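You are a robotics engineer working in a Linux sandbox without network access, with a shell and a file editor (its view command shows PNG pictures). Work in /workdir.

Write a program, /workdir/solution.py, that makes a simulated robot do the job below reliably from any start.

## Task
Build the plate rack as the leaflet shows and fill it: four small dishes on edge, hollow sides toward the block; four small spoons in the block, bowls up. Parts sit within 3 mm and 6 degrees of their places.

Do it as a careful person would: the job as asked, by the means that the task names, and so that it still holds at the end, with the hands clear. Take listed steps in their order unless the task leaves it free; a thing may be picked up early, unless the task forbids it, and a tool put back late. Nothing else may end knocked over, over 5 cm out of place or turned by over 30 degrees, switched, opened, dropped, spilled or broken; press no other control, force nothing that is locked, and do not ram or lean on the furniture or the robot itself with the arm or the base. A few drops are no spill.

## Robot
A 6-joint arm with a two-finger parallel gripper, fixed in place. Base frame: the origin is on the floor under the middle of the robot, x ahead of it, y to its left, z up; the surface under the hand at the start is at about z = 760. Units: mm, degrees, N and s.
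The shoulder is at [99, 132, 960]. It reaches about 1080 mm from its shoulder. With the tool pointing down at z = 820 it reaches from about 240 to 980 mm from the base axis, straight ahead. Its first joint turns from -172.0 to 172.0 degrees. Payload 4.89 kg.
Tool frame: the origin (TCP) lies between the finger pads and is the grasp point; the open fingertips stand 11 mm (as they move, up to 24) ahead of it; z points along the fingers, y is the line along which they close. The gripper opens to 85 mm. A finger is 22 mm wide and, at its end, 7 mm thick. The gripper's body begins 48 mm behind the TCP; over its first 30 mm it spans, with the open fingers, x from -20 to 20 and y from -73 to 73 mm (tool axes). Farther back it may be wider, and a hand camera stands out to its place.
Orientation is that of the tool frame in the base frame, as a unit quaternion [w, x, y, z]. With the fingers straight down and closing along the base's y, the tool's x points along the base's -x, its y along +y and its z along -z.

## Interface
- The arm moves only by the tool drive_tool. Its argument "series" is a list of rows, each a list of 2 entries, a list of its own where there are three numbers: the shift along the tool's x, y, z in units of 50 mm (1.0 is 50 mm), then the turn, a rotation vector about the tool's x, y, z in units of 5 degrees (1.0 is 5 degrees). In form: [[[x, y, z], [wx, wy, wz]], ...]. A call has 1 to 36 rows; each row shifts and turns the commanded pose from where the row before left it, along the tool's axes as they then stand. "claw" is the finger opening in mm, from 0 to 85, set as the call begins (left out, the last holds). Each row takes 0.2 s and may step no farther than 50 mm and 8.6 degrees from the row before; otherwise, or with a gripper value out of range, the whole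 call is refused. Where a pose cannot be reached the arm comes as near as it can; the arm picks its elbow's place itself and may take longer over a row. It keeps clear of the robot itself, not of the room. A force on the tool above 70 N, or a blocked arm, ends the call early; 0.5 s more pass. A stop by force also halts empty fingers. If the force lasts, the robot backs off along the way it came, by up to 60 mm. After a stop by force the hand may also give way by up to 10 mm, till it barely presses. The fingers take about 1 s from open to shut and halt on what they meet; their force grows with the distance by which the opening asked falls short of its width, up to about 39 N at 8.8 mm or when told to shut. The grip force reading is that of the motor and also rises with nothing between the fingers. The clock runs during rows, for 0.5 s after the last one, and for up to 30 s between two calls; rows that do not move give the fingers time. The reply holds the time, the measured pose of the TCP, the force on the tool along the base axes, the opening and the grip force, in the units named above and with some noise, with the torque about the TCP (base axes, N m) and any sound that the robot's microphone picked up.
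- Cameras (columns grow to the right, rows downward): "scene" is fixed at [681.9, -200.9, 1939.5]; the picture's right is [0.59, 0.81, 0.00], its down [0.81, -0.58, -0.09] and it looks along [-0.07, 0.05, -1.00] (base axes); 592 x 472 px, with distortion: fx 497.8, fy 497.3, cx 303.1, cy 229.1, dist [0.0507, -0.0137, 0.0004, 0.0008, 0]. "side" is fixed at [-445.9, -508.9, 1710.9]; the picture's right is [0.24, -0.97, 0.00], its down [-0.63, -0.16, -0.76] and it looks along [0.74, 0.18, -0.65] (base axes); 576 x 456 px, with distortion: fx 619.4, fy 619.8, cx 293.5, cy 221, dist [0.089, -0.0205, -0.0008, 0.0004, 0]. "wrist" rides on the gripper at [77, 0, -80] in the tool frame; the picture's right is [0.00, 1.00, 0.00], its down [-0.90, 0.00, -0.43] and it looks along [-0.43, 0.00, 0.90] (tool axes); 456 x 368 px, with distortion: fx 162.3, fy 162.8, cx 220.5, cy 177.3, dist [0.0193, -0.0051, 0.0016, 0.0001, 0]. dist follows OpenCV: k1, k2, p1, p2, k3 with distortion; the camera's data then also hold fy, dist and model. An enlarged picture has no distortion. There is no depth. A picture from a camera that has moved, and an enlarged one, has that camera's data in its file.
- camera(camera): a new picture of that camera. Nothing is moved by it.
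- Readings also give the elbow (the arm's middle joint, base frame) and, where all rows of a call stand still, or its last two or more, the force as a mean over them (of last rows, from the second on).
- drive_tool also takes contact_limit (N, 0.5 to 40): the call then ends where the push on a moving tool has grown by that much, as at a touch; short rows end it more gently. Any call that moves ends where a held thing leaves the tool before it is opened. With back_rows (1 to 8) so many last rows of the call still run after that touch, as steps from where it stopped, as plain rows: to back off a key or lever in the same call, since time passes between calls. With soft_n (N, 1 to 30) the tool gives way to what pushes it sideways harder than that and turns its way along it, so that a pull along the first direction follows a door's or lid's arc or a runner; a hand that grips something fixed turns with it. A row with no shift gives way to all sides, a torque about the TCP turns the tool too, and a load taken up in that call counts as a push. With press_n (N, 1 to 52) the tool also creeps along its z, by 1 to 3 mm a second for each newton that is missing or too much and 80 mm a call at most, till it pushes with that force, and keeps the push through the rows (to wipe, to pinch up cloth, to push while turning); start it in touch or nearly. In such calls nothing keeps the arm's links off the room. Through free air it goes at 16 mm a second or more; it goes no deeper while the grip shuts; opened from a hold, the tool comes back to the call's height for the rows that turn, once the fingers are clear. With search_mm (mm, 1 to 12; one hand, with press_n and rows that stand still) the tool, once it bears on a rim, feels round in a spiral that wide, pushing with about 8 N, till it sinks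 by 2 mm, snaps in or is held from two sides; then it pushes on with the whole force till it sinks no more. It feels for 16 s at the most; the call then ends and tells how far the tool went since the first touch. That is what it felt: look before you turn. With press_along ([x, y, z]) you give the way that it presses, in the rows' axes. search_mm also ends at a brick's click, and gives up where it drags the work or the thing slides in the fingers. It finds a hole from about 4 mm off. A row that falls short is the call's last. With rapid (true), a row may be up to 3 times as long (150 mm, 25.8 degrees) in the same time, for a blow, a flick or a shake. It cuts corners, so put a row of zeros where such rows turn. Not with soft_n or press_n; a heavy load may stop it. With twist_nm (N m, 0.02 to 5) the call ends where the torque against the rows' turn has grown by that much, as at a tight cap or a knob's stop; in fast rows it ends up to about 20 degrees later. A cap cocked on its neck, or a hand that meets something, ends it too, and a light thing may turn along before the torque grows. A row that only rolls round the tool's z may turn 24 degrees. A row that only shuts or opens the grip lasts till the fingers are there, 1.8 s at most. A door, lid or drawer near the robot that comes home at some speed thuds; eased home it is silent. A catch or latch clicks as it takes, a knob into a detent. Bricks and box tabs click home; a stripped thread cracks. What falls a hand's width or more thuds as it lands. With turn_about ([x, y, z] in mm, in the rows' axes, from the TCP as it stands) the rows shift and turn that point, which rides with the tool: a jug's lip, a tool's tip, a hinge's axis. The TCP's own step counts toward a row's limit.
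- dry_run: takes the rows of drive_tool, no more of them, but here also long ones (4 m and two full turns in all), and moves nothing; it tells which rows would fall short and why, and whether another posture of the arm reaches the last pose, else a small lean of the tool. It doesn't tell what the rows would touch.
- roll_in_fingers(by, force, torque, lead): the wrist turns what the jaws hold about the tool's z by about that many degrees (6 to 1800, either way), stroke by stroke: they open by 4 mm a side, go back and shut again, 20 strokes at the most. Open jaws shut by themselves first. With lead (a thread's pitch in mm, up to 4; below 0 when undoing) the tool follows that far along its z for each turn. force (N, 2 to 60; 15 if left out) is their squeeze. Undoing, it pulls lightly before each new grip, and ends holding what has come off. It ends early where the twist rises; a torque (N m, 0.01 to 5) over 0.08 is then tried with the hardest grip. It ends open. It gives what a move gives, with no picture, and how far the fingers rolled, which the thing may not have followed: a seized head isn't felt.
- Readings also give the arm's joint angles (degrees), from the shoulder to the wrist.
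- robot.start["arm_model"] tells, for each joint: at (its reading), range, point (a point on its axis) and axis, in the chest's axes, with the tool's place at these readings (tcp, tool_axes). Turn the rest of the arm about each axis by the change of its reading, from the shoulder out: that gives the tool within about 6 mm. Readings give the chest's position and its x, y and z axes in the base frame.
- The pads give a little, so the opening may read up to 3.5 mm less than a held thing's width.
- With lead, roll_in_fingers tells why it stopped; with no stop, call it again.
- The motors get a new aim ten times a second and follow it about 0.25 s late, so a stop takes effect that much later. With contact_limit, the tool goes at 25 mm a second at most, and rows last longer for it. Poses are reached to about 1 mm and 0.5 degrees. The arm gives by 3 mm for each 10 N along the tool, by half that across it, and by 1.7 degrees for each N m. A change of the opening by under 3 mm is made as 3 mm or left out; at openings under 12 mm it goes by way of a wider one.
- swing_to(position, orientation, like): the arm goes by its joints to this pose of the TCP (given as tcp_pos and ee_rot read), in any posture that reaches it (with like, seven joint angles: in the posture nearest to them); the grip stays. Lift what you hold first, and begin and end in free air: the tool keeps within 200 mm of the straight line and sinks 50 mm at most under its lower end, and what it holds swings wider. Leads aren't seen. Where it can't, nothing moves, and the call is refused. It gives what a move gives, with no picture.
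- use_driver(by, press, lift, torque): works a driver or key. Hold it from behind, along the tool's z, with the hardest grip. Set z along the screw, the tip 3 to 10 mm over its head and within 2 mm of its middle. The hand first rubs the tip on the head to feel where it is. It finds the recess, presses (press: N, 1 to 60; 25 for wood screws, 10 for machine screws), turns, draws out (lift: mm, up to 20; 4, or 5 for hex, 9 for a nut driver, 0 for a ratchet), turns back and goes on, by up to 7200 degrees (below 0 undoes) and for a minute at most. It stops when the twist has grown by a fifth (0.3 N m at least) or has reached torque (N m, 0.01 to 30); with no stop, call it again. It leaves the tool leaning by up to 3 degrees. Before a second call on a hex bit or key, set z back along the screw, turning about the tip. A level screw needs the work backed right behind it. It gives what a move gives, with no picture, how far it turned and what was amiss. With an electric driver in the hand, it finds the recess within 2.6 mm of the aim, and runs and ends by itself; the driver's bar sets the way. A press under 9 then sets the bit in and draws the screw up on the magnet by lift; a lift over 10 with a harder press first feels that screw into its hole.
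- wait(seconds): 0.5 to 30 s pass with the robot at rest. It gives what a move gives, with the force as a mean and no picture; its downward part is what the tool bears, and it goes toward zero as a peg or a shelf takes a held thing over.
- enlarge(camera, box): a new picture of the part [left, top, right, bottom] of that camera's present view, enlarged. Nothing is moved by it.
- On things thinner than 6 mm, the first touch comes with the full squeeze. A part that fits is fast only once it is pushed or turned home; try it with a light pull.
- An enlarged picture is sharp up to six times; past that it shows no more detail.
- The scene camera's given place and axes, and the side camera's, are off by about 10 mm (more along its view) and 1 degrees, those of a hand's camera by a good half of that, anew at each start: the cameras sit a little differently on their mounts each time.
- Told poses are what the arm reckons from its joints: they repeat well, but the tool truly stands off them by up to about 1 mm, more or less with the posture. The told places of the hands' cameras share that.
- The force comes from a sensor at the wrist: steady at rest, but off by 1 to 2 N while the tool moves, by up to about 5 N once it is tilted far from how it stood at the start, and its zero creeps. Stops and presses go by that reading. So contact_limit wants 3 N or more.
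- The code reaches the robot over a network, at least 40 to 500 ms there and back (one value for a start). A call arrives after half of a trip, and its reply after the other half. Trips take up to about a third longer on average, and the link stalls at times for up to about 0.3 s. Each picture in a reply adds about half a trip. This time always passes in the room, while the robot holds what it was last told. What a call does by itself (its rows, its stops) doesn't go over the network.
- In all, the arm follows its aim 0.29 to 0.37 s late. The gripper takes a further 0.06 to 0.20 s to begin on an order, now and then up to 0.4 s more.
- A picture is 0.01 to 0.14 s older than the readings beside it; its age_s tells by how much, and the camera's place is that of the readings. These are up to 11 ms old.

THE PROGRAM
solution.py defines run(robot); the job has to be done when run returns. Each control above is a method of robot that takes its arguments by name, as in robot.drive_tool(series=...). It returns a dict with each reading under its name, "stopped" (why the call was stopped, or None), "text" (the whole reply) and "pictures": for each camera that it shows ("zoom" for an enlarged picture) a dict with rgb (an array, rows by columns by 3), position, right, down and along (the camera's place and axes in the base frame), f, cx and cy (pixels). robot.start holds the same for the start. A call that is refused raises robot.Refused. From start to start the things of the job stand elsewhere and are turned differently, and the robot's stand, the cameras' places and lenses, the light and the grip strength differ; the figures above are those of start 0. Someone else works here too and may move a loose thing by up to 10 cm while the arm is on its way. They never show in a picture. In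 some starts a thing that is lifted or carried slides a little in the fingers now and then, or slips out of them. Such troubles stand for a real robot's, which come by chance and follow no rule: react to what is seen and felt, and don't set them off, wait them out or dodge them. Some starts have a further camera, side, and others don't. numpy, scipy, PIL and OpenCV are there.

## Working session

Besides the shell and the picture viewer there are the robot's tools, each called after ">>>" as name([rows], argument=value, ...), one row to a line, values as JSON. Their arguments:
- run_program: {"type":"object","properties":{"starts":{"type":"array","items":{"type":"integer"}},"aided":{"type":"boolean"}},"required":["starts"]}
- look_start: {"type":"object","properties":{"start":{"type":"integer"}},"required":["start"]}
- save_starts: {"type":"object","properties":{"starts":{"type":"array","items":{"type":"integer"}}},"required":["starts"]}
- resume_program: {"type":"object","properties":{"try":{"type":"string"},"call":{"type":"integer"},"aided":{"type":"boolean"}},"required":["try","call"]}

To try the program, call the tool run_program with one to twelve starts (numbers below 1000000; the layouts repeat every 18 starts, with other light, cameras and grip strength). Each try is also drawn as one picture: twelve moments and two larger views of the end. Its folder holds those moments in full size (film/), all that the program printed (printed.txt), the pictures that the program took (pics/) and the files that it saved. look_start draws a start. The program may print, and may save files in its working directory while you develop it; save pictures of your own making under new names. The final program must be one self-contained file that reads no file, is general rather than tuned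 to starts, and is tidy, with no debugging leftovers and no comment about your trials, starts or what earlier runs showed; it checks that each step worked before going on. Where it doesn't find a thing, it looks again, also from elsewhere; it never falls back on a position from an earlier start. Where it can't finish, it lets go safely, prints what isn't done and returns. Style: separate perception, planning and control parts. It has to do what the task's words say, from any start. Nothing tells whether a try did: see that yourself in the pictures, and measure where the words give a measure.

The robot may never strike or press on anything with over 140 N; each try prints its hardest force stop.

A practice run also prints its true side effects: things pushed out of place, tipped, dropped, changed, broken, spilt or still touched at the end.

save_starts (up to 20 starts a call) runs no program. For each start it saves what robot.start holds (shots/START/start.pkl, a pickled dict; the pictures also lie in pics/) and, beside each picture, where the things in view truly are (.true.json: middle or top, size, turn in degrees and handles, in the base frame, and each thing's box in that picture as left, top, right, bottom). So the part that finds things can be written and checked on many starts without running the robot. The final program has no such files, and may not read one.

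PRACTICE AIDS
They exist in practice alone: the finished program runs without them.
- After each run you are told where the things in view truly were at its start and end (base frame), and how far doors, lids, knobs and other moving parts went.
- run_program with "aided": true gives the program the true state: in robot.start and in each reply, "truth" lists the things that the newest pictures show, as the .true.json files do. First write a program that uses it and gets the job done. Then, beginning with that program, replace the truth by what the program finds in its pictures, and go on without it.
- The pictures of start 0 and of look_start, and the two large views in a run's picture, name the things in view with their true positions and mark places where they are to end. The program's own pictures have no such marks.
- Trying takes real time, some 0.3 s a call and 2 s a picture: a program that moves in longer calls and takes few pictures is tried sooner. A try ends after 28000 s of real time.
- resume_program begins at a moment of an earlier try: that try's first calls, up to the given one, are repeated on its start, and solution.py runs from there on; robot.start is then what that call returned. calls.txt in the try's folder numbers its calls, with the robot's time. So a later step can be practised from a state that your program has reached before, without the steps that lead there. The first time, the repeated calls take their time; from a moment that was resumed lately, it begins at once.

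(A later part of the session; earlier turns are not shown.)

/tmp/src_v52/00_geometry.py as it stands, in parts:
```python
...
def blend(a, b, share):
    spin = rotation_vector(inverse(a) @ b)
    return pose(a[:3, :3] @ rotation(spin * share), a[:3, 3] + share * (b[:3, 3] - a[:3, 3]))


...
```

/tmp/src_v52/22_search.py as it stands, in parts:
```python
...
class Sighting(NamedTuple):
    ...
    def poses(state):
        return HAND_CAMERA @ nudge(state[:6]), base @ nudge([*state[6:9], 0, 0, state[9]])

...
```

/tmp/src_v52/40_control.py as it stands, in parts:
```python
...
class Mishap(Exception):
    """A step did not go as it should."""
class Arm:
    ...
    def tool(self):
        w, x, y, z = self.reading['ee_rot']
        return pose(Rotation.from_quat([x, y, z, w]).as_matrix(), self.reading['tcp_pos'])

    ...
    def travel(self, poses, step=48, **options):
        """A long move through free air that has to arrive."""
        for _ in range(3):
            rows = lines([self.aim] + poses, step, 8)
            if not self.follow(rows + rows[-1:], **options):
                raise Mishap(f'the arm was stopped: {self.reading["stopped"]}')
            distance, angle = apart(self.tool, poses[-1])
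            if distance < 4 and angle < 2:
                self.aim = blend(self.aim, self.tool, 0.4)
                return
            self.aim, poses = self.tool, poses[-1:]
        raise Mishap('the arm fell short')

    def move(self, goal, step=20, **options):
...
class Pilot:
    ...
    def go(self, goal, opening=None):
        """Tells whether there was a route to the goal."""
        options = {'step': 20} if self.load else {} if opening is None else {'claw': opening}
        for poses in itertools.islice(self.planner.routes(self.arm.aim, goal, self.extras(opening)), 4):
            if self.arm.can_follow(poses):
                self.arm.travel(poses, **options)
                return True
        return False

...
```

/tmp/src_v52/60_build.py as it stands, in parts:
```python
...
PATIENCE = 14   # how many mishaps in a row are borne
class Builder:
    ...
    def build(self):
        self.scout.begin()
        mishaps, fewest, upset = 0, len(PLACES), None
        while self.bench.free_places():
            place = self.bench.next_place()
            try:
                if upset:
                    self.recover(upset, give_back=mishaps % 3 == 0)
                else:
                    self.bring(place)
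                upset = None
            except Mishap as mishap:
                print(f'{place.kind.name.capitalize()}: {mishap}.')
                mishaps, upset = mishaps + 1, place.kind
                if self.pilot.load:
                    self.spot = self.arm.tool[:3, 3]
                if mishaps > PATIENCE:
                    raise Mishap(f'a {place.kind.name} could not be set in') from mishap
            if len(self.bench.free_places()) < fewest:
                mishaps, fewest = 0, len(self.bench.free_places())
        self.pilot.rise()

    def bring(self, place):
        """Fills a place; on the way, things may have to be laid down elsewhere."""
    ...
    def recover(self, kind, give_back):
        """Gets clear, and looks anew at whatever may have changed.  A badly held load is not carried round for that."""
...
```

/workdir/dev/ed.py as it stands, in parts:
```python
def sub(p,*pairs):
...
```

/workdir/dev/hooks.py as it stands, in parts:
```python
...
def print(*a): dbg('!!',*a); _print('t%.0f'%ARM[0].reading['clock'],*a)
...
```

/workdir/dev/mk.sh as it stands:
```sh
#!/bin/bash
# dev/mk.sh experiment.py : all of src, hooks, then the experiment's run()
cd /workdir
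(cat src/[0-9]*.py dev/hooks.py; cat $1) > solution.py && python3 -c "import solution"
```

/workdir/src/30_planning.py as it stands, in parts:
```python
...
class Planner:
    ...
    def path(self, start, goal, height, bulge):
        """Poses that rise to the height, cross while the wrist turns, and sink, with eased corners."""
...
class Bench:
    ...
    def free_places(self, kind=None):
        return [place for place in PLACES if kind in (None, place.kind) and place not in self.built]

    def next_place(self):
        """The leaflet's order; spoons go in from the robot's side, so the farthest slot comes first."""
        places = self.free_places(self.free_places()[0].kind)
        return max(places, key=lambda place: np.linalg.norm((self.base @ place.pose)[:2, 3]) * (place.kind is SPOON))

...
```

```bash
cd /workdir && python3 - <<'E'
import sys; sys.path.insert(0,'dev')
from ed import sub
sub('src/40_control.py',
('''        """A long move through free air that has to arrive."""''','''        """A long move through free air; tells whether the arm arrived."""'''),
('''                self.aim = blend(self.aim, self.tool, 0.4)
                return
            self.aim, poses = self.tool, poses[-1:]
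        raise Mishap('the arm fell short')
''','''                self.aim = blend(self.aim, self.tool, 0.4)
                return True
            self.aim, poses = self.tool, poses[-1:]
        return False
'''),
('''        """Tells whether there was a route to the goal."""''','''        """Tells whether there was a route that took the tool to the goal."""'''),
('''                self.arm.travel(poses, **options)
                return True
''','''                return self.arm.travel(poses, **options)
'''))
sub('src/60_build.py',
(('''        while self.bench.free_places():
            place = self.bench.next_place()''','''            if len(self.bench.free_places()) < fewest:'''),
'''        while upset or self.bench.free_places():
            kind = upset or self.bench.next_place().kind
            try:
                if upset:
                    self.recover(kind, give_back=mishaps % 3 == 0)
                else:
                    self.bring(self.bench.next_place())
                upset = None
            except Mishap as mishap:
                print(f'{kind.name.capitalize()}: {mishap}.')
                mishaps, upset = mishaps + 1, kind
                if self.pilot.load:
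                    self.spot = self.arm.tool[:3, 3]
                if mishaps > PATIENCE:
                    raise Mishap(f'a {kind.name} could not be set in') from mishap
'''))
E
grep -n "travel(\|\.go(" src/*.py | cut -c1-170; sed -n 15,45p src/60_build.py
```

```text
src/40_control.py:53:    def travel(self, poses, step=48, **options):
src/40_control.py:149:                return self.arm.travel(poses, **options)
src/50_scout.py:18:        self.arm.travel([shift(0, 0, rise) @ self.arm.aim], claw=85)
src/50_scout.py:29:            if self.pilot.planner.clearance(tool) > 22 and self.pilot.go(tool, 85):
src/50_scout.py:54:                if self.pilot.go(tool):
src/50_scout.py:148:            views = [self.camera.look(points) for tool in tools[first:] + tools[:first] if self.pilot.go(tool, opening)]
src/60_build.py:95:            if (free or not aside) and pilot.go(shift(0, 0, handling.lift + 40) @ tool):
src/60_build.py:140:            if self.pilot.go(thing.pose @ plan.grasp.tool @ shift(0, 0, -40), plan.grasp.opening):
src/60_build.py:184:            if not self.pilot.go(shift(0, 0, 28) @ rest @ inverse(load.pose)):
src/60_build.py:198:        if not self.pilot.go(carrying(*handling.way_in[0])):
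        self.pilot = Pilot(self.arm, self.bench)
        self.scout = Scout(self.pilot)
        self.plan = self.origin = self.spot = None

    def build(self):
        self.scout.begin()
        mishaps, fewest, upset = 0, len(PLACES), None
        while upset or self.bench.free_places():
            kind = upset or self.bench.next_place().kind
            try:
                if upset:
                    self.recover(kind, give_back=mishaps % 3 == 0)
                else:
                    self.bring(self.bench.next_place())
                upset = None
            except Mishap as mishap:
                print(f'{kind.name.capitalize()}: {mishap}.')
                mishaps, upset = mishaps + 1, kind
                if self.pilot.load:
                    self.spot = self.arm.tool[:3, 3]
                if mishaps > PATIENCE:
                    raise Mishap(f'a {kind.name} could not be set in') from mishap
            if len(self.bench.free_places()) < fewest:
                mishaps, fewest = 0, len(self.bench.free_places())
        self.pilot.rise()

    def bring(self, place):
        """Fills a place; on the way, things may have to be laid down elsewhere."""
        for _ in range(4):
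            if not self.pilot.load:
                self.pick(place)
```

```bash
cd /workdir && head -c 600 dev/e54.py; echo; echo ---; head -c 600 dev/e55.py; echo ---; head -c 600 dev/e56.py; echo ---; grep -l DROPS dev/e*.py; grep -h -A8 "the held thing left" runs/057*/debug.txt | grep -E "stop|stock" | cut -c1-220; for f in runs/057*/debug.txt; do grep -A12 "Dish: the arm was stopped" $f | grep -E "inspect dish\*" | cut -c1-150; done
```

```text
T=np.array([[-0.5834077109237629, 0.6495853529161274, 0.4875185247843228, 345.5001835987439], [0.4980448855925097, 0.7602885160790289, -0.41702837339588517, -300.2927186764702], [-0.6415502589226056, -0.0004914608127682228, -0.7670808456366442, 864.7359249590208], [0.0, 0.0, 0.0, 1.0]])
def run(robot):
    arm=Arm(robot); pilot=Pilot(arm,Bench()); pilot.bench.leaflet=shift(3000,0,0); pilot.bench.base=shift(3000,0,0); pilot.bench.solids=lambda *a:[]
    print(pilot.go(shift(0,0,130)@T))
    for up in (70,48,30,22,10,4,0):
        print(up,robot.dry_run(series=arm.rows(line(arm.aim,shift(0,0,up
---
import re,pickle
def run(robot):
    arm=Arm(robot); k=Kinematics(robot.start); P=Planner(k,[]); rng=np.random.default_rng(1); out=[]
    arm.travel([shift(0,0,60)@arm.aim])
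    def parts(tool):
        p=k.posture(tool)
        if p is None: return None
        limbs=p.limbs; hand=moved_balls(tool,PALM); B=np.r_[limbs[16:],hand]; d=distances(B,k.stand)
        return p.spare,d.min(),d.argmin()+16,gap_between(limbs[:20],hand[3:]),gap_between(limbs[:9],np.r_[limbs[24:],hand[:3]])+10
    while len(out)<420:
        b=rng.uniform(-70,0); r=rng.uniform(300,560); z=rng.uniform(800,1000)
        too---

DATA=[]
def snapshot(b,label,things):
    pts=np.concatenate([DIVIDER.hull(t.pose,20) for t in things]); n=len(LOG); TRUTH.clear()
    try: b.scout.views_of(pts,270,4,opening=20)
    except Mishap as m: print(m)
    m=len(LOG)
    axis=things[0].pose[:3,0]; front=bearing(axis*np.sign((b.pilot.kinematics.foot-things[0].pose[:3,3])@axis))
    for aside in (45,-45,20,-20): b.scout.view_from(front+aside,pts)
    tr=[t for t in TRUTH.values() if t['name']=='wire divider']
    DATA.append(dict(label=label,top=list(range(n,m)),slant=list(range(m,len(LOG))),things=[t.pose for t in things],truth=tr,ba---
t1260   stop {} [ 797.9 -155.2 1065.6] F [0.7, 0.6, -0.6] w 0.0 g 26.7 stopped in row 36: the held thing left the tool; t 
t1260 !! Dish: the arm was stopped: stopped in row 36: the held thing left the tool; the commanded pose is now the measured one.
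t1392   stock 8s spo 0.80(330,-521,779) spo 0.80(307,-544,780) spo 0.79(352,-499,779) spo 0.78(285,-566,779) dis* 0.79(850,-89,784) dis* 0.70(937,-186,831)
t1241   stop {} [ 397.9 -310.6  980.8] F [-0.2, -0.8, -0.8] w 0.0 g 25.6 stopped in row 26: the held thing left the tool; t 
t1241 !! Spoon: the arm was stopped: stopped in row 26: the held thing left the tool; the commanded pose is now the measured one.
t1345   stock 16s spo 0.83(202,-508,780) spo 0.78(179,-531,780) spo* 0.74(378,-280,776) spo* 0.54(185,-536,804)
t615   stop {} [ 300.9 -475.9  933.9] F [-0.5, -0.4, 1.2] w 0.0 g 26.3 stopped in row 1: the held thing left the tool; th 
t737   stock 9s dis 0.79(695,-2,786) blo 0.82(343,-250,826) dis 0.77(837,-145,785) dis 0.75(810,116,786) dis 0.69(986,-36,783) spo 0.76(224,-485,780) spo 0.74(202,-508,780) spo 0.74(247,-463,781) spo 0.69(179,-531,780) d
t1225   stop {} [ 738.4   97.2 1068.3] F [-1.3, -1.7, 1.4] w 0.0 g 0.8 stopped in row 15: the held thing left the tool; t 
t1225 !! Dish: the arm was stopped: stopped in row 15: the held thing left the tool; the commanded pose is now the measured one.
t1340   stock 10s spo 0.75(224,-486,780) spo 0.75(247,-463,780) dis 0.68(986,-36,784) spo 0.74(202,-508,780) spo 0.69(179,-531,780) dis* 0.75(747,172,785) dis* 0.59(841,152,826)
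t880   stop {} [795.9 -15.3 797.4] F [0.38, -0.64, 1.61] w 12.0 g 0.1 stopped in row 1: the held thing left the tool; th 
t880 grip 7.5 [795.9 -15.3 797.4] F [0.38, -0.64, 1.61] w 12.0 g 0.1 stopped in row 1: the held thing left the tool; th 
t904   stop {'contact_limit': 4} [794.4 -15.5 825.4] F [0.6, -1.9, -0.9] w 0.0 g 22.3 stopped in row 36: the held thing left the tool; t 
t1018   stock 9s dis 0.74(956,-230,783) dis 0.69(925,20,784) spo 0.75(331,-591,780) spo 0.75(308,-614,780) spo 0.74(353,-569,780) spo 0.70(286,-637,780) dis 0.60(1087,-74,782) dis* 0.78(808,-105,785) dis* 0.57(530,-187,8
t1083   stop {'contact_limit': 12} [813.4 -29.5 811.6] F [1.2, -1.4, -1.4] w 7.6 g 0.1 stopped in row 3: the held thing left the tool; th 
t1096   stop {} [813.6 -29.6 940.1] F [1.1, -1.9, -1.5] w 0.0 g 22.6 stopped in row 4: the held thing left the tool; th 
t1220   stock 9s dis 0.74(956,-230,783) spo 0.76(331,-591,780) spo 0.75(354,-569,780) spo 0.74(308,-614,780) spo 0.69(286,-637,780) dis 0.59(1087,-73,782) dis 0.57(926,21,784) dis* 0.70(797,-6,786) dis* 0.51(498,-219,823
t1280   stop {'contact_limit': 12} [790.   69.9 812.6] F [0.8, -1.4, -1.6] w 10.8 g 0.1 stopped in row 3: the held thing left the tool; th 
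t1306   stop {'contact_limit': 4} [789.9  69.7 825. ] F [1.0, -1.4, -0.8] w 0.0 g 23.2 stopped in row 36: the held thing left the tool; t 
t1421   stock 9s dis 0.75(957,-230,783) spo 0.75(331,-591,780) spo 0.74(353,-569,780) spo 0.74(308,-614,780) spo 0.70(286,-637,779) dis 0.60(926,21,784) dis 0.59(1087,-74,782) dis* 0.72(799,-19,786) dis* 0.48(490,-226,82
t1628   stop {'contact_limit': 4} [ 917.1 -163.2  824.9] F [0.9, -1.0, 0.4] w 0.0 g 6.4 stopped in row 36: the held thing left the tool; t 
t1743   stock 9s dis 0.69(925,22,785) spo 0.76(331,-591,780) spo 0.75(308,-614,780) spo 0.75(353,-569,780) spo 0.68(286,-636,780) dis 0.58(1087,-74,782) dis 0.75(963,-242,783) dis* 0.51(615,-495,829)
t1920   stop {'contact_limit': 12} [917.7  98.8 811.8] F [0.9, -2.3, -0.8] w 7.9 g 0.0 stopped in row 3: the held thing left the tool; th 
t2136   stop {'contact_limit': 4} [877.5  57.5 826.7] F [0.2, -1.8, 0.6] w 0.0 g 14.6 stopped in row 36: the held thing left the tool; t 
t2250   stock 7s spo 0.75(331,-591,780) spo 0.75(354,-569,780) spo 0.74(308,-614,780) spo 0.69(286,-637,780) dis 0.59(1086,-74,783) dis* 0.69(935,-4,785) dis* 0.51(555,-161,821)
t822   stop {} [823.1 -32.5 965.9] F [3.0, 0.4, -0.5] w 0.0 g 25.0 stopped in row 4: the held thing left the tool; th 
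t822 !! Dish: the arm was stopped: stopped in row 4: the held thing left the tool; the commanded pose is now the measured one.
t949   stock 10s spo 0.83(330,-592,780) spo 0.82(308,-614,780) spo 0.82(353,-569,780) dis 0.72(985,-290,785) dis 0.70(1049,-106,784) spo 0.76(285,-637,780) dis 0.65(929,9,784) dis* 0.75(819,-57,786) dis* 0.59(509,-206,82
t1171   stop {} [ 713.1 -110.4 1068.6] F [0.3, 1.5, 1.0] w 0.0 g 16.9 stopped in row 25: the held thing left the tool; t 
t1171 !! Dish: the arm was stopped: stopped in row 25: the held thing left the tool; the commanded pose is now the measured one.
t1275   stock 11s spo 0.72(212,-500,779) spo 0.72(189,-523,779) spo 0.72(167,-545,779) spo 0.67(144,-568,779) dis* 0.75(774,-46,786) dis* 0.56(873,34,824)
t1362   stop {} [ 722.4  -56.  1068. ] F [-0.5, -0.5, 0.1] w 0.0 g 34.1 stopped in row 22: the held thing left the tool; t 
t1362 !! Dish: the arm was stopped: stopped in row 22: the held thing left the tool; the commanded pose is now the measured one.
t1497   stock 9s spo 0.82(283,-498,779) spo 0.82(260,-521,778) spo 0.81(238,-544,778) dis 0.73(1026,-77,783) spo 0.77(215,-566,779) dis* 0.79(757,24,785) dis* 0.59(931,59,825)
t1133   stop {} [856.5 256.2 922.8] F [-0.8, -1.5, 0.8] w 0.0 g 1.2 stopped in row 5: the held thing left the tool; th 
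t1264   stock 9s spo 0.82(273,-439,779) spo 0.81(295,-416,779) spo 0.80(318,-394,779) spo 0.79(250,-461,779) dis 0.69(1055,85,782) dis* 0.76(872,205,786) dis* 0.52(972,-23,823)
t1499   stop {} [ 802.2  -11.7 1067.2] F [-0.2, -1.8, 0.0] w 0.0 g 4.3 stopped in row 27: the held thing left the tool; t 
t1499 !! Dish: the arm was stopped: stopped in row 27: the held thing left the tool; the commanded pose is now the measured one.
t1621   stock 10s spo 0.80(295,-416,778) spo 0.80(273,-439,778) spo 0.78(250,-461,779) spo 0.78(318,-394,778) dis* 0.77(848,91,785) dis* 0.58(915,217,822)
t1422   fit inspect dish* [144, 145, 146, 147] q0.29 n348 [ 8. 11.  4.] [ 0.  4. -0.] [ 951. -184.  826.] tilt 66
t1443   fit inspect dish* [148, 149, 150, 151] q0.85 n360 [-1. -1.  1.] [ 1. -1. -0.] [852. -88. 785.] tilt 1
t1373   fit inspect dish* [166, 167, 168, 169] q0.29 n353 [ 1.  1. 12.] [-0. 10. -0.] [849. 161. 831.] tilt 73
t1395   fit inspect dish* [170, 171, 172, 173] q0.78 n360 [1. 0. 0.] [1. 1. 0.] [748. 174. 786.] tilt 8
t978   fit inspect dish* [120, 121, 122, 123] q0.31 n354 [11. -7.  0.] [0. 1. 0.] [ 513. -201.  813.] tilt 84
t1000   fit inspect dish* [124, 125, 126, 127] q0.73 n360 [ 0. -0.  1.] [1. 2. 0.] [820. -57. 788.] tilt 2
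t1304   fit inspect dish* [174, 175, 176, 177] q0.29 n353 [-1. -5. 10.] [-0.  9.  0.] [883.  37. 830.] tilt 74
t1321   fit inspect dish* [178, 179, 180, 181] q0.78 n360 [ 1. -0.  0.] [1. 1. 0.] [775. -46. 787.] tilt 1
t1531   fit inspect dish* [168, 169, 170, 171] q0.32 n353 [ 2.  1. 12.] [ 0. 10. -0.] [939.  67. 829.] tilt 73
t1555   fit inspect dish* [172, 173, 174, 175] q0.78 n360 [-0. -0.  1.] [-2. -1.  0.] [758.  25. 786.] tilt 1
t1656   fit inspect dish* [178, 179, 180, 181] q0.24 n353 [ -5. -12.  -1.] [-0. -1.  0.] [922. 207. 826.] tilt 62
t1677   fit inspect dish* [182, 183, 184, 185] q0.80 n360 [-0.  0.  2.] [ 1.  2. -0.] [848.  91. 787.] tilt 0
```

```bash
cd /workdir && rm -rf runs/053_* runs/058_* runs/056_* && rm -rf /tmp/src_v53 && cp -r src /tmp/src_v53 && dev/mk.sh dev/none.py
```

```text
(no output)
```

>>> run_program(starts=[135,136,137,138,139,140,141,142,143,144,145,146])

```text
start 135: the program ran to its end; ended at 2551 s after 1520 calls; force stops 0; side effects: none; picture: runs/059_start135/film.png
truly, at the start (base frame, mm): plate rack base middle [686.0, -304.0, 776.0], turned -135.0 degrees; wire divider middle [535.0, -455.0, 833.0], turned -135.0 degrees; wire divider middle [512.0, -478.0, 833.0], turned -135.0 degrees; wire divider middle [490.0, -500.0, 833.0], turned -135.0 degrees; wire divider middle [467.0, -523.0, 833.0], turned -135.0 degrees; wire divider middle [444.0, -545.0, 833.0], turned -135.0 degrees; small steel dish middle [912.0, 56.0, 777.0], turned 50.0 degrees; small steel dish middle [806.0, -71.0, 777.0], turned 50.0 degrees; small steel dish middle [1120.0, -12.0, 776.0], turned 9.0 degrees; small steel dish middle [933.0, -178.0, 777.0], turned 50.0 degrees; spoon block middle [622.0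, -162.0, 790.0], turned 96.0 degrees; small steel spoon middle [389.0, -535.0, 778.0], turned -135.0 degrees; small steel spoon middle [366.0, -557.0, 778.0], turned -135.0 degrees; small steel spoon middle [344.0, -580.0, 778.0], turned -135.0 degrees; small steel spoon middle [321.0, -603.0, 778.0], turned -135.0 degrees
truly, at the end (base frame, mm): plate rack base middle [686.0, -303.0, 776.0], turned -135.0 degrees; wire divider middle [734.0, -255.0, 831.0], turned 45.0 degrees; wire divider middle [777.0, -213.0, 831.0], turned -135.0 degrees; wire divider middle [756.0, -234.0, 831.0], turned -135.0 degrees; wire divider middle [713.0, -276.0, 831.0], turned -135.0 degrees; wire divider middle [688.0, -301.0, 831.0], turned -135.0 degrees; small steel dish middle [747.0, -241.0, 849.0], turned -42.0 degrees; small steel dish middle [705.0, -284.0, 849.0], turned -42.0 degrees; small steel dish middle [769.0, -221.0, 849.0], turned -70.0 degrees; small steel dish middle [728.0, -264.0, 850.0], turned -44.0 degrees; spoon block middle [623.0, -366.0, 810.0], turned 45.0 degrees; small steel spoon middle [657.0, -400.0, 864.0], turned -136.0 degrees; small steel spoon middle [635.0, -378.0, 864.0], turned -135.0 degrees; small steel spoon middle [612.0, -355.0, 864.0], turned -135.0 degrees; small steel spoon middle [590.0, -334.0, 864.0], turned -135.0 degrees; plate rack leaflet middle [767.0, -484.0, 893.0], turned -135.0 degrees
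t259 Divider: the arm was stopped: stopped in row 6: the held thing left the tool; the commanded pose is now the measured one.
t479 Divider: no way was found to carry it.
t611 Divider: it is no longer where it was seen.
t2148 Spoon: it does not come up.

start 136: the program ran to its end; ended at 1325 s after 983 calls; force stops 0; side effects: none; picture: runs/059_start136/film.png
truly, at the start (base frame, mm): plate rack base middle [509.0, -269.0, 776.0], turned -135.0 degrees; wire divider middle [358.0, -420.0, 833.0], turned -135.0 degrees; wire divider middle [336.0, -442.0, 833.0], turned -135.0 degrees; wire divider middle [313.0, -465.0, 833.0], turned -135.0 degrees; wire divider middle [290.0, -487.0, 833.0], turned -135.0 degrees; wire divider middle [268.0, -510.0, 833.0], turned -135.0 degrees; small steel dish middle [794.0, 83.0, 777.0], turned 39.0 degrees; small steel dish middle [665.0, -22.0, 777.0], turned 39.0 degrees; small steel dish middle [924.0, -37.0, 777.0], turned -50.0 degrees; small steel dish middle [770.0, -150.0, 777.0], turned 39.0 degrees; spoon block middle [365.0, -207.0, 790.0], turned 169.0 degrees; small steel spoon middle [212.0, -499.0, 778.0], turned -135.0 degrees; small steel spoon middle [189.0, -522.0, 778.0], turned -135.0 degrees; small steel spoon middle [167.0, -545.0, 778.0], turned -135.0 degrees; small steel spoon middle [144.0, -567.0, 778.0], turned -135.0 degrees; large blue board middle [782.0, -34.0, 764.0], turned -141.0 degrees
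truly, at the end (base frame, mm): plate rack base middle [509.0, -269.0, 776.0], turned -135.0 degrees; wire divider middle [600.0, -179.0, 831.0], turned -135.0 degrees; wire divider middle [579.0, -200.0, 831.0], turned -135.0 degrees; wire divider middle [557.0, -221.0, 831.0], turned -135.0 degrees; wire divider middle [536.0, -242.0, 831.0], turned -135.0 degrees; wire divider middle [513.0, -266.0, 831.0], turned -135.0 degrees; small steel dish middle [570.0, -207.0, 849.0], turned -44.0 degrees; small steel dish middle [550.0, -231.0, 850.0], turned -43.0 degrees; small steel dish middle [592.0, -188.0, 849.0], turned -53.0 degrees; small steel dish middle [529.0, -252.0, 849.0], turned -43.0 degrees; spoon block middle [446.0, -333.0, 810.0], turned -135.0 degrees; small steel spoon middle [476.0, -364.0, 864.0], turned -135.0 degrees; small steel spoon middle [455.0, -342.0, 864.0], turned -135.0 degrees; small steel spoon middle [436.0, -324.0, 864.0], turned -135.0 degrees; small steel spoon middle [415.0, -302.0, 864.0], turned -136.0 degrees; plate rack leaflet middle [590.0, -449.0, 893.0], turned -135.0 degrees

start 137: the program ran to its end; ended at 1651 s after 1110 calls; force stops 0; side effects: none; picture: runs/059_start137/film.png
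truly, at the start (base frame, mm): plate rack base middle [613.0, -225.0, 776.0], turned -136.0 degrees; wire divider middle [464.0, -384.0, 833.0], turned -135.0 degrees; wire divider middle [442.0, -407.0, 833.0], turned -135.0 degrees; wire divider middle [419.0, -430.0, 833.0], turned -135.0 degrees; wire divider middle [396.0, -452.0, 833.0], turned -135.0 degrees; wire divider middle [374.0, -475.0, 833.0], turned -135.0 degrees; small steel dish middle [876.0, 109.0, 777.0], turned 46.0 degrees; small steel dish middle [762.0, -11.0, 777.0], turned 46.0 degrees; small steel dish middle [1046.0, 17.0, 777.0], turned 62.0 degrees; small steel dish middle [923.0, -149.0, 777.0], turned 174.0 degrees; spoon block middle [404.0, -267.0, 797.0], turned 132.0 degrees; small steel spoon middle [318.0, -464.0, 778.0], turned -135.0 degrees; small steel spoon middle [296.0, -487.0, 778.0], turned -135.0 degrees; small steel spoon middle [273.0, -509.0, 778.0], turned -135.0 degrees; small steel spoon middle [250.0, -532.0, 778.0], turned -135.0 degrees; small blue board middle [350.0, -442.0, 771.0], turned -135.0 degrees
truly, at the end (base frame, mm): plate rack base middle [613.0, -225.0, 776.0], turned -137.0 degrees; wire divider middle [706.0, -137.0, 831.0], turned -137.0 degrees; wire divider middle [684.0, -158.0, 831.0], turned -137.0 degrees; wire divider middle [663.0, -179.0, 831.0], turned -137.0 degrees; wire divider middle [641.0, -199.0, 831.0], turned -137.0 degrees; wire divider middle [617.0, -222.0, 831.0], turned -137.0 degrees; small steel dish middle [675.0, -164.0, 850.0], turned -44.0 degrees; small steel dish middle [630.0, -205.0, 850.0], turned -43.0 degrees; small steel dish middle [697.0, -145.0, 850.0], turned -45.0 degrees; small steel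 dish middle [656.0, -188.0, 850.0], turned 133.0 degrees; spoon block middle [548.0, -287.0, 810.0], turned -137.0 degrees; small steel spoon middle [582.0, -322.0, 864.0], turned -137.0 degrees; small steel spoon middle [559.0, -299.0, 864.0], turned -137.0 degrees; small steel spoon middle [540.0, -278.0, 864.0], turned -137.0 degrees; small steel spoon middle [519.0, -256.0, 864.0], turned -137.0 degrees; plate rack leaflet middle [696.0, -414.0, 893.0], turned -135.0 degrees
t683 Dish: it is no longer where it was seen.

start 138: the program ran to its end; ended at 2079 s after 1197 calls; force stops 0; side effects: none; picture: runs/059_start138/film.png
truly, at the start (base frame, mm): plate rack base middle [452.0, -272.0, 776.0], turned -130.0 degrees; wire divider middle [323.0, -455.0, 833.0], turned -135.0 degrees; wire divider middle [300.0, -478.0, 833.0], turned -135.0 degrees; wire divider middle [278.0, -500.0, 833.0], turned -135.0 degrees; wire divider middle [255.0, -523.0, 833.0], turned -135.0 degrees; wire divider middle [232.0, -545.0, 833.0], turned -135.0 degrees; small steel dish middle [767.0, 39.0, 777.0], turned 44.0 degrees; small steel dish middle [647.0, -76.0, 777.0], turned 44.0 degrees; small steel dish middle [890.0, -91.0, 777.0], turned 44.0 degrees; small steel dish middle [762.0, -195.0, 777.0], turned 44.0 degrees; spoon block middle [216.0, -383.0, 798.0], turned -36.0 degrees; small steel spoon middle [177.0, -535.0, 778.0], turned -135.0 degrees; small steel spoon middle [154.0, -557.0, 778.0], turned -135.0 degrees; small steel spoon middle [132.0, -580.0, 778.0], turned -135.0 degrees; small steel spoon middle [109.0, -603.0, 778.0], turned -135.0 degrees; plate rack leaflet middle [574.0, -472.0, 893.0], turned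 -135.0 degrees
truly, at the end (base frame, mm): plate rack base middle [452.0, -272.0, 776.0], turned -131.0 degrees; wire divider middle [536.0, -175.0, 831.0], turned -131.0 degrees; wire divider middle [516.0, -197.0, 831.0], turned -131.0 degrees; wire divider middle [497.0, -220.0, 831.0], turned -131.0 degrees; wire divider middle [477.0, -243.0, 831.0], turned -131.0 degrees; wire divider middle [456.0, -268.0, 831.0], turned -131.0 degrees; small steel dish middle [509.0, -206.0, 849.0], turned -39.0 degrees; small steel dish middle [469.0, -251.0, 849.0], turned -41.0 degrees; small steel dish middle [526.0, -181.0, 850.0], turned -38.0 degrees; small steel dish middle [489.0, -229.0, 849.0], turned -34.0 degrees; spoon block middle [394.0, -340.0, 810.0], turned 50.0 degrees; small steel spoon middle [431.0, -372.0, 864.0], turned -130.0 degrees; small steel spoon middle [408.0, -353.0, 864.0], turned -130.0 degrees; small steel spoon middle [384.0, -332.0, 864.0], turned -130.0 degrees; small steel spoon middle [359.0, -310.0, 864.0], turned -130.0 degrees; plate rack leaflet middle [574.0, -472.0, 893.0], turned -135.0 degrees
t832 Block: it is no longer where it was seen.
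t1254 Dish: it is not seen to sit well in the fingers.

start 139: the program ran to its end; ended at 1741 s after 941 calls; force stops 0; side effects: none; picture: runs/059_start139/film.png
truly, at the start (base frame, mm): plate rack base middle [638.0, -246.0, 776.0], turned -140.0 degrees; wire divider middle [500.0, -420.0, 833.0], turned -135.0 degrees; wire divider middle [477.0, -442.0, 833.0], turned -135.0 degrees; wire divider middle [454.0, -465.0, 833.0], turned -135.0 degrees; wire divider middle [432.0, -488.0, 833.0], turned -135.0 degrees; wire divider middle [409.0, -510.0, 833.0], turned -135.0 degrees; small steel dish middle [935.0, 93.0, 777.0], turned 39.0 degrees; small steel dish middle [806.0, -12.0, 777.0], turned 39.0 degrees; small steel dish middle [1101.0, -14.0, 777.0], turned -35.0 degrees; small steel dish middle [911.0, -141.0, 777.0], turned 39.0 degrees; spoon block middle [357.0, -366.0, 798.0], turned -90.0 degrees; small steel spoon middle [353.0, -499.0, 778.0], turned -135.0 degrees; small steel spoon middle [331.0, -522.0, 778.0], turned -135.0 degrees; small steel spoon middle [308.0, -545.0, 778.0], turned -135.0 degrees; small steel spoon middle [286.0, -567.0, 778.0], turned -135.0 degrees; large blue board middle [923.0, -24.0, 764.0], turned -141.0 degrees
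truly, at the end (base frame, mm): plate rack base middle [638.0, -246.0, 776.0], turned -140.0 degrees; wire divider middle [737.0, -164.0, 831.0], turned -140.0 degrees; wire divider middle [714.0, -183.0, 831.0], turned -140.0 degrees; wire divider middle [691.0, -202.0, 831.0], turned -140.0 degrees; wire divider middle [667.0, -221.0, 831.0], turned -140.0 degrees; wire divider middle [642.0, -243.0, 831.0], turned -140.0 degrees; small steel dish middle [703.0, -188.0, 850.0], turned -49.0 degrees; small steel dish middle [658.0, -229.0, 849.0], turned -48.0 degrees; small steel dish middle [728.0, -171.0, 849.0], turned -69.0 degrees; small steel dish middle [680.0, -208.0, 850.0], turned -50.0 degrees; spoon block middle [569.0, -303.0, 810.0], turned -140.0 degrees; small steel spoon middle [597.0, -337.0, 864.0], turned -140.0 degrees; small steel spoon middle [578.0, -314.0, 864.0], turned -140.0 degrees; small steel spoon middle [561.0, -294.0, 864.0], turned -140.0 degrees; small steel spoon middle [543.0, -271.0, 864.0], turned -140.0 degrees; plate rack leaflet middle [732.0, -449.0, 893.0], turned -135.0 degrees

start 140: the program ran to its end; ended at 2299 s after 1352 calls; force stops 0; side effects: none; picture: runs/059_start140/film.png
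truly, at the start (base frame, mm): plate rack base middle [571.0, -263.0, 776.0], turned -138.0 degrees; wire divider middle [429.0, -420.0, 833.0], turned -135.0 degrees; wire divider middle [406.0, -442.0, 833.0], turned -135.0 degrees; wire divider middle [384.0, -465.0, 833.0], turned -135.0 degrees; wire divider middle [361.0, -487.0, 833.0], turned -135.0 degrees; wire divider middle [338.0, -510.0, 833.0], turned -135.0 degrees; small steel dish middle [825.0, 89.0, 777.0], turned 49.0 degrees; small steel dish middle [717.0, -37.0, 777.0], turned 49.0 degrees; small steel dish middle [1008.0, 22.0, 777.0], turned -136.0 degrees; small steel dish middle [843.0, -145.0, 777.0], turned 49.0 degrees; spoon block middle [332.0, -323.0, 798.0], turned -40.0 degrees; small steel spoon middle [283.0, -499.0, 778.0], turned -135.0 degrees; small steel spoon middle [260.0, -522.0, 778.0], turned -135.0 degrees; small steel spoon middle [238.0, -545.0, 778.0], turned -135.0 degrees; small steel spoon middle [215.0, -567.0, 778.0], turned -135.0 degrees; small blue board middle [315.0, -477.0, 771.0], turned -135.0 degrees
truly, at the end (base frame, mm): plate rack base middle [571.0, -263.0, 776.0], turned -139.0 degrees; wire divider middle [667.0, -179.0, 831.0], turned -139.0 degrees; wire divider middle [644.0, -198.0, 831.0], turned -139.0 degrees; wire divider middle [622.0, -219.0, 831.0], turned -139.0 degrees; wire divider middle [599.0, -238.0, 831.0], turned -139.0 degrees; wire divider middle [575.0, -260.0, 831.0], turned -139.0 degrees; small steel dish middle [635.0, -207.0, 849.0], turned -44.0 degrees; small steel dish middle [590.0, -246.0, 849.0], turned -45.0 degrees; small steel dish middle [656.0, -185.0, 850.0], turned 132.0 degrees; small steel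 dish middle [614.0, -227.0, 849.0], turned -41.0 degrees; spoon block middle [503.0, -323.0, 810.0], turned 41.0 degrees; small steel spoon middle [535.0, -360.0, 864.0], turned -139.0 degrees; small steel spoon middle [513.0, -336.0, 864.0], turned -138.0 degrees; small steel spoon middle [495.0, -313.0, 864.0], turned -139.0 degrees; small steel spoon middle [473.0, -290.0, 864.0], turned -138.0 degrees; plate rack leaflet middle [661.0, -449.0, 893.0], turned -135.0 degrees
t1616 Spoon: the arm was stopped: stopped in row 6: the held thing left the tool; the commanded pose is now the measured one.
t1806 Spoon: it is not in the fingers as it should be.
t2051 Spoon: it does not come up.

start 141: the program ran to its end; ended at 3384 s after 2425 calls; force stops 0; side effects: none; picture: runs/059_start141/film.png
truly, at the start (base frame, mm): plate rack base middle [629.0, -259.0, 776.0], turned -136.0 degrees; wire divider middle [500.0, -420.0, 833.0], turned -135.0 degrees; wire divider middle [477.0, -442.0, 833.0], turned -135.0 degrees; wire divider middle [454.0, -465.0, 833.0], turned -135.0 degrees; wire divider middle [432.0, -488.0, 833.0], turned -135.0 degrees; wire divider middle [409.0, -510.0, 833.0], turned -135.0 degrees; small steel dish middle [907.0, 73.0, 777.0], turned 45.0 degrees; small steel dish middle [789.0, -44.0, 777.0], turned 45.0 degrees; small steel dish middle [1071.0, -60.0, 777.0], turned -24.0 degrees; small steel dish middle [906.0, -161.0, 777.0], turned 45.0 degrees; spoon block middle [373.0, -373.0, 798.0], turned -45.0 degrees; small steel spoon middle [353.0, -499.0, 778.0], turned -135.0 degrees; small steel spoon middle [331.0, -522.0, 778.0], turned -135.0 degrees; small steel spoon middle [308.0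, -545.0, 778.0], turned -135.0 degrees; small steel spoon middle [286.0, -567.0, 778.0], turned -135.0 degrees; small blue board middle [385.0, -477.0, 771.0], turned -135.0 degrees
truly, at the end (base frame, mm): plate rack base middle [629.0, -259.0, 776.0], turned -136.0 degrees; wire divider middle [717.0, -175.0, 831.0], turned -136.0 degrees; wire divider middle [697.0, -193.0, 831.0], turned -136.0 degrees; wire divider middle [674.0, -216.0, 831.0], turned -136.0 degrees; wire divider middle [653.0, -236.0, 831.0], turned -136.0 degrees; wire divider middle [634.0, -255.0, 831.0], turned -136.0 degrees; small steel dish middle [907.0, 72.0, 777.0], turned 45.0 degrees; small steel dish middle [756.0, -39.0, 777.0], turned -84.0 degrees; small steel dish middle [1071.0, -60.0, 777.0], turned -24.0 degrees; small steel dish middle [907.0, -162.0, 777.0], turned 45.0 degrees; spoon block middle [563.0, -321.0, 810.0], turned 44.0 degrees; small steel spoon middle [354.0, -499.0, 778.0], turned -135.0 degrees; small steel spoon middle [331.0, -522.0, 778.0], turned -135.0 degrees; small steel spoon middle [308.0, -545.0, 778.0], turned -135.0 degrees; small steel spoon middle [286.0, -567.0, 778.0], turned -135.0 degrees; large blue board middle [907.0, -45.0, 764.0], turned -135.0 degrees
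t752 Dish: it is not seen to sit well in the fingers.
t955 Dish: it is not in the fingers as it should be.
t1154 Dish: the arm was stopped: stopped in row 30: the held thing left the tool; the commanded pose is now the measured one.
t1329 Dish: the fingers met something beside it.
t1508 Dish: the fingers met something beside it.
t1695 Dish: the fingers met something beside it.
t1878 Dish: the fingers met something beside it.
t2065 Dish: the fingers met something beside it.
t2255 Dish: the fingers met something beside it.
t2436 Dish: the fingers met something beside it.
t2615 Dish: the fingers met something beside it.
t2798 Dish: the fingers met something beside it.
t2978 Dish: the fingers met something beside it.
t3162 Dish: the fingers met something beside it.
t3356 Dish: it is not seen to sit well in the fingers.
t3384 Not done, since a dish could not be set in. Not on the rack: 4 x dish, 4 x spoon.

start 142: the program ran to its end; ended at 1524 s after 989 calls; force stops 0; side effects: none; picture: runs/059_start142/film.png
truly, at the start (base frame, mm): plate rack base middle [625.0, -333.0, 776.0], turned -134.0 degrees; wire divider middle [500.0, -490.0, 833.0], turned -135.0 degrees; wire divider middle [477.0, -513.0, 833.0], turned -135.0 degrees; wire divider middle [454.0, -536.0, 833.0], turned -135.0 degrees; wire divider middle [432.0, -558.0, 833.0], turned -135.0 degrees; wire divider middle [409.0, -581.0, 833.0], turned -135.0 degrees; small steel dish middle [928.0, 6.0, 777.0], turned 37.0 degrees; small steel dish middle [795.0, -94.0, 777.0], turned 37.0 degrees; small steel dish middle [1028.0, -126.0, 777.0], turned 37.0 degrees; small steel dish middle [954.0, -294.0, 775.0], turned -147.0 degrees; spoon block middle [373.0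, -443.0, 798.0], turned -45.0 degrees; small steel spoon middle [353.0, -570.0, 778.0], turned -135.0 degrees; small steel spoon middle [331.0, -593.0, 778.0], turned -135.0 degrees; small steel spoon middle [308.0, -615.0, 778.0], turned -135.0 degrees; small steel spoon middle [286.0, -638.0, 778.0], turned -135.0 degrees
truly, at the end (base frame, mm): plate rack base middle [625.0, -333.0, 776.0], turned -135.0 degrees; wire divider middle [715.0, -241.0, 831.0], turned -135.0 degrees; wire divider middle [694.0, -263.0, 831.0], turned -135.0 degrees; wire divider middle [673.0, -284.0, 831.0], turned -135.0 degrees; wire divider middle [652.0, -306.0, 831.0], turned -135.0 degrees; wire divider middle [627.0, -331.0, 831.0], turned -135.0 degrees; small steel dish middle [708.0, -251.0, 850.0], turned -43.0 degrees; small steel dish middle [644.0, -314.0, 849.0], turned -42.0 degrees; small steel dish middle [685.0, -271.0, 849.0], turned -46.0 degrees; small steel dish middle [664.0, -292.0, 849.0], turned 137.0 degrees; spoon block middle [562.0, -397.0, 810.0], turned 46.0 degrees; small steel spoon middle [593.0, -428.0, 864.0], turned -134.0 degrees; small steel spoon middle [572.0, -407.0, 864.0], turned -134.0 degrees; small steel spoon middle [553.0, -389.0, 864.0], turned -134.0 degrees; small steel spoon middle [531.0, -367.0, 864.0], turned -135.0 degrees; plate rack leaflet middle [732.0, -520.0, 893.0], turned -135.0 degrees

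start 143: the program ran to its end; ended at 1849 s after 1250 calls; force stops 0; side effects: none; picture: runs/059_start143/film.png
truly, at the start (base frame, mm): plate rack base middle [538.0, -295.0, 776.0], turned -133.0 degrees; wire divider middle [394.0, -455.0, 833.0], turned -135.0 degrees; wire divider middle [371.0, -478.0, 833.0], turned -135.0 degrees; wire divider middle [348.0, -500.0, 833.0], turned -135.0 degrees; wire divider middle [326.0, -523.0, 833.0], turned -135.0 degrees; wire divider middle [303.0, -545.0, 833.0], turned -135.0 degrees; small steel dish middle [799.0, 35.0, 777.0], turned 46.0 degrees; small steel dish middle [685.0, -85.0, 777.0], turned 46.0 degrees; small steel dish middle [1003.0, -38.0, 776.0], turned -98.0 degrees; small steel dish middle [805.0, -199.0, 777.0], turned 46.0 degrees; spoon block middle [267.0, -408.0, 798.0], turned -45.0 degrees; small steel spoon middle [248.0, -535.0, 778.0], turned -135.0 degrees; small steel spoon middle [225.0, -557.0, 778.0], turned -135.0 degrees; small steel spoon middle [202.0, -580.0, 778.0], turned -135.0 degrees; small steel spoon middle [180.0, -603.0, 778.0], turned -135.0 degrees; plate rack leaflet middle [632.0, -482.0, 893.0], turned -135.0 degrees
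truly, at the end (base frame, mm): plate rack base middle [539.0, -295.0, 776.0], turned -133.0 degrees; wire divider middle [627.0, -202.0, 831.0], turned -133.0 degrees; wire divider middle [607.0, -225.0, 831.0], turned -133.0 degrees; wire divider middle [586.0, -246.0, 831.0], turned -133.0 degrees; wire divider middle [565.0, -268.0, 831.0], turned -133.0 degrees; wire divider middle [541.0, -294.0, 831.0], turned -133.0 degrees; small steel dish middle [600.0, -235.0, 850.0], turned -41.0 degrees; small steel dish middle [557.0, -276.0, 849.0], turned -40.0 degrees; small steel dish middle [618.0, -209.0, 850.0], turned 142.0 degrees; small steel dish middle [578.0, -255.0, 849.0], turned -36.0 degrees; spoon block middle [477.0, -361.0, 810.0], turned 47.0 degrees; small steel spoon middle [512.0, -394.0, 864.0], turned -133.0 degrees; small steel spoon middle [491.0, -373.0, 864.0], turned -133.0 degrees; small steel spoon middle [468.0, -352.0, 864.0], turned -134.0 degrees; small steel spoon middle [447.0, -332.0, 864.0], turned -134.0 degrees; plate rack leaflet middle [632.0, -482.0, 893.0], turned -135.0 degrees
t947 Dish: it is not in the fingers as it should be.
t1259 Dish: the arm was stopped: stopped in row 20: the held thing left the tool; the commanded pose is now the measured one.

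start 144: the program ran to its end; ended at 2212 s after 1371 calls; force stops 0; side effects: none; picture: runs/059_start144/film.png
truly, at the start (base frame, mm): plate rack base middle [606.0, -216.0, 776.0], turned -132.0 degrees; wire divider middle [464.0, -384.0, 833.0], turned -135.0 degrees; wire divider middle [442.0, -407.0, 833.0], turned -135.0 degrees; wire divider middle [419.0, -430.0, 833.0], turned -135.0 degrees; wire divider middle [396.0, -452.0, 833.0], turned -135.0 degrees; wire divider middle [374.0, -475.0, 833.0], turned -135.0 degrees; small steel dish middle [868.0, 112.0, 777.0], turned 47.0 degrees; small steel dish middle [755.0, -10.0, 777.0], turned 47.0 degrees; small steel dish middle [1042.0, 26.0, 777.0], turned 57.0 degrees; small steel dish middle [877.0, -123.0, 777.0], turned 47.0 degrees; spoon block middle [386.0, -321.0, 798.0], turned -48.0 degrees; small steel spoon middle [318.0, -464.0, 778.0], turned -135.0 degrees; small steel spoon middle [296.0, -487.0, 778.0], turned -135.0 degrees; small steel spoon middle [273.0, -509.0, 778.0], turned -135.0 degrees; small steel spoon middle [250.0, -532.0, 778.0], turned -135.0 degrees; large blue board middle [873.0, -5.0, 764.0], turned -133.0 degrees
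truly, at the end (base frame, mm): plate rack base middle [606.0, -220.0, 776.0], turned -132.0 degrees; wire divider middle [692.0, -125.0, 831.0], turned -132.0 degrees; wire divider middle [672.0, -147.0, 831.0], turned -132.0 degrees; wire divider middle [652.0, -169.0, 831.0], turned -132.0 degrees; wire divider middle [632.0, -192.0, 831.0], turned -132.0 degrees; wire divider middle [610.0, -216.0, 831.0], turned 48.0 degrees; small steel dish middle [663.0, -155.0, 849.0], turned -38.0 degrees; small steel dish middle [623.0, -200.0, 849.0], turned -38.0 degrees; small steel dish middle [684.0, -134.0, 849.0], turned -41.0 degrees; small steel dish middle [644.0, -178.0, 849.0], turned -40.0 degrees; spoon block middle [546.0, -287.0, 810.0], turned 48.0 degrees; small steel spoon middle [582.0, -318.0, 864.0], turned -132.0 degrees; small steel spoon middle [558.0, -298.0, 864.0], turned -132.0 degrees; small steel spoon middle [514.0, -258.0, 864.0], turned -132.0 degrees; small steel spoon middle [538.0, -278.0, 864.0], turned -132.0 degrees; plate rack leaflet middle [696.0, -414.0, 893.0], turned -135.0 degrees
t620 Divider: the arm was stopped: stopped in row 26: the held thing left the tool; the commanded pose is now the measured one.
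t1673 Spoon: the arm was stopped: stopped in row 9: the held thing left the tool; the commanded pose is now the measured one.

start 145: the program ran to its end; ended at 2132 s after 1432 calls; force stops 0; side effects: none; picture: runs/059_start145/film.png
truly, at the start (base frame, mm): plate rack base middle [533.0, -216.0, 776.0], turned -138.0 degrees; wire divider middle [394.0, -384.0, 833.0], turned -135.0 degrees; wire divider middle [371.0, -407.0, 833.0], turned -135.0 degrees; wire divider middle [348.0, -429.0, 833.0], turned -135.0 degrees; wire divider middle [326.0, -452.0, 833.0], turned -135.0 degrees; wire divider middle [303.0, -475.0, 833.0], turned -135.0 degrees; small steel dish middle [800.0, 118.0, 777.0], turned 54.0 degrees; small steel dish middle [702.0, -15.0, 777.0], turned 54.0 degrees; small steel dish middle [995.0, 7.0, 777.0], turned 132.0 degrees; small steel dish middle [836.0, -114.0, 777.0], turned 54.0 degrees; spoon block middle [267.0, -337.0, 798.0], turned -45.0 degrees; small steel spoon middle [248.0, -464.0, 778.0], turned -135.0 degrees; small steel spoon middle [225.0, -487.0, 778.0], turned -135.0 degrees; small steel spoon middle [202.0, -509.0, 778.0], turned -135.0 degrees; small steel spoon middle [180.0, -532.0, 778.0], turned -135.0 degrees; plate rack leaflet middle [626.0, -413.0, 893.0], turned -135.0 degrees
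truly, at the end (base frame, mm): plate rack base middle [534.0, -216.0, 776.0], turned -139.0 degrees; wire divider middle [630.0, -132.0, 831.0], turned -139.0 degrees; wire divider middle [607.0, -151.0, 831.0], turned -139.0 degrees; wire divider middle [585.0, -171.0, 831.0], turned -139.0 degrees; wire divider middle [562.0, -191.0, 831.0], turned -139.0 degrees; wire divider middle [538.0, -213.0, 831.0], turned -138.0 degrees; small steel dish middle [599.0, -160.0, 849.0], turned -44.0 degrees; small steel dish middle [553.0, -199.0, 849.0], turned -44.0 degrees; small steel dish middle [621.0, -139.0, 850.0], turned 64.0 degrees; small steel dish middle [578.0, -181.0, 850.0], turned -40.0 degrees; spoon block middle [466.0, -276.0, 810.0], turned 41.0 degrees; small steel spoon middle [495.0, -309.0, 864.0], turned 43.0 degrees; small steel spoon middle [475.0, -286.0, 864.0], turned -139.0 degrees; small steel spoon middle [458.0, -267.0, 864.0], turned -138.0 degrees; small steel spoon middle [435.0, -241.0, 864.0], turned -139.0 degrees; plate rack leaflet middle [626.0, -413.0, 893.0], turned -135.0 degrees
t963 Dish: it is not in the fingers as it should be.
t1370 Spoon: the arm was stopped: stopped in row 14: the held thing left the tool; the commanded pose is now the measured one.
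t1733 Spoon: the arm was stopped: stopped in row 22: the held thing left the tool; the commanded pose is now the measured one.

start 146: the program ran to its end; ended at 1065 s after 741 calls; force stops 0; side effects: none; picture: runs/059_start146/film.png
truly, at the start (base frame, mm): plate rack base middle [526.0, -202.0, 776.0], turned -144.0 degrees; wire divider middle [394.0, -384.0, 833.0], turned -135.0 degrees; wire divider middle [371.0, -407.0, 833.0], turned -135.0 degrees; wire divider middle [348.0, -429.0, 833.0], turned -135.0 degrees; wire divider middle [326.0, -452.0, 833.0], turned -135.0 degrees; wire divider middle [303.0, -475.0, 833.0], turned -135.0 degrees; small steel dish middle [800.0, 118.0, 777.0], turned 45.0 degrees; small steel dish middle [683.0, 0.0, 777.0], turned 45.0 degrees; small steel dish middle [1005.0, 10.0, 777.0], turned -126.0 degrees; small steel dish middle [859.0, -168.0, 777.0], turned 48.0 degrees; spoon block middle [267.0, -337.0, 798.0], turned -45.0 degrees; small steel spoon middle [248.0, -464.0, 778.0], turned -135.0 degrees; small steel spoon middle [225.0, -487.0, 778.0], turned -135.0 degrees; small steel spoon middle [202.0, -509.0, 778.0], turned -135.0 degrees; small steel spoon middle [180.0, -532.0, 778.0], turned -135.0 degrees; small blue board middle [279.0, -442.0, 771.0], turned -135.0 degrees
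truly, at the end (base frame, mm): plate rack base middle [526.0, -197.0, 776.0], turned -146.0 degrees; wire divider middle [630.0, -128.0, 831.0], turned -146.0 degrees; wire divider middle [603.0, -146.0, 831.0], turned -146.0 degrees; wire divider middle [583.0, -160.0, 831.0], turned -146.0 degrees; wire divider middle [558.0, -176.0, 831.0], turned -146.0 degrees; wire divider middle [531.0, -195.0, 831.0], turned -146.0 degrees; small steel dish middle [800.0, 118.0, 777.0], turned 45.0 degrees; small steel dish middle [683.0, 0.0, 777.0], turned 45.0 degrees; small steel dish middle [1005.0, 10.0, 777.0], turned -126.0 degrees; small steel dish middle [859.0, -168.0, 777.0], turned 48.0 degrees; spoon block middle [290.0, -316.0, 798.0], turned -45.0 degrees; small steel spoon middle [248.0, -464.0, 778.0], turned -135.0 degrees; small steel spoon middle [225.0, -487.0, 778.0], turned -135.0 degrees; small steel spoon middle [202.0, -509.0, 778.0], turned -135.0 degrees; small steel spoon middle [180.0, -532.0, 778.0], turned -135.0 degrees; small blue board middle [279.0, -442.0, 771.0], turned -135.0 degrees
t793 Block: the base has moved.
t815 Block: the base was not found again.
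t832 Block: the base was not found again.
t850 Block: the base was not found again.
t867 Block: the base was not found again.
t884 Block: the base was not found again.
t901 Block: the base was not found again.
t919 Block: the base was not found again.
t936 Block: the base was not found again.
t953 Block: the base was not found again.
t970 Block: the base was not found again.
t987 Block: the base was not found again.
t1004 Block: the base was not found again.
t1022 Block: the base was not found again.
t1039 Block: the base was not found again.
t1064 Not done, since a block could not be set in. Not on the rack: 1 x block, 4 x dish, 4 x spoon.
```

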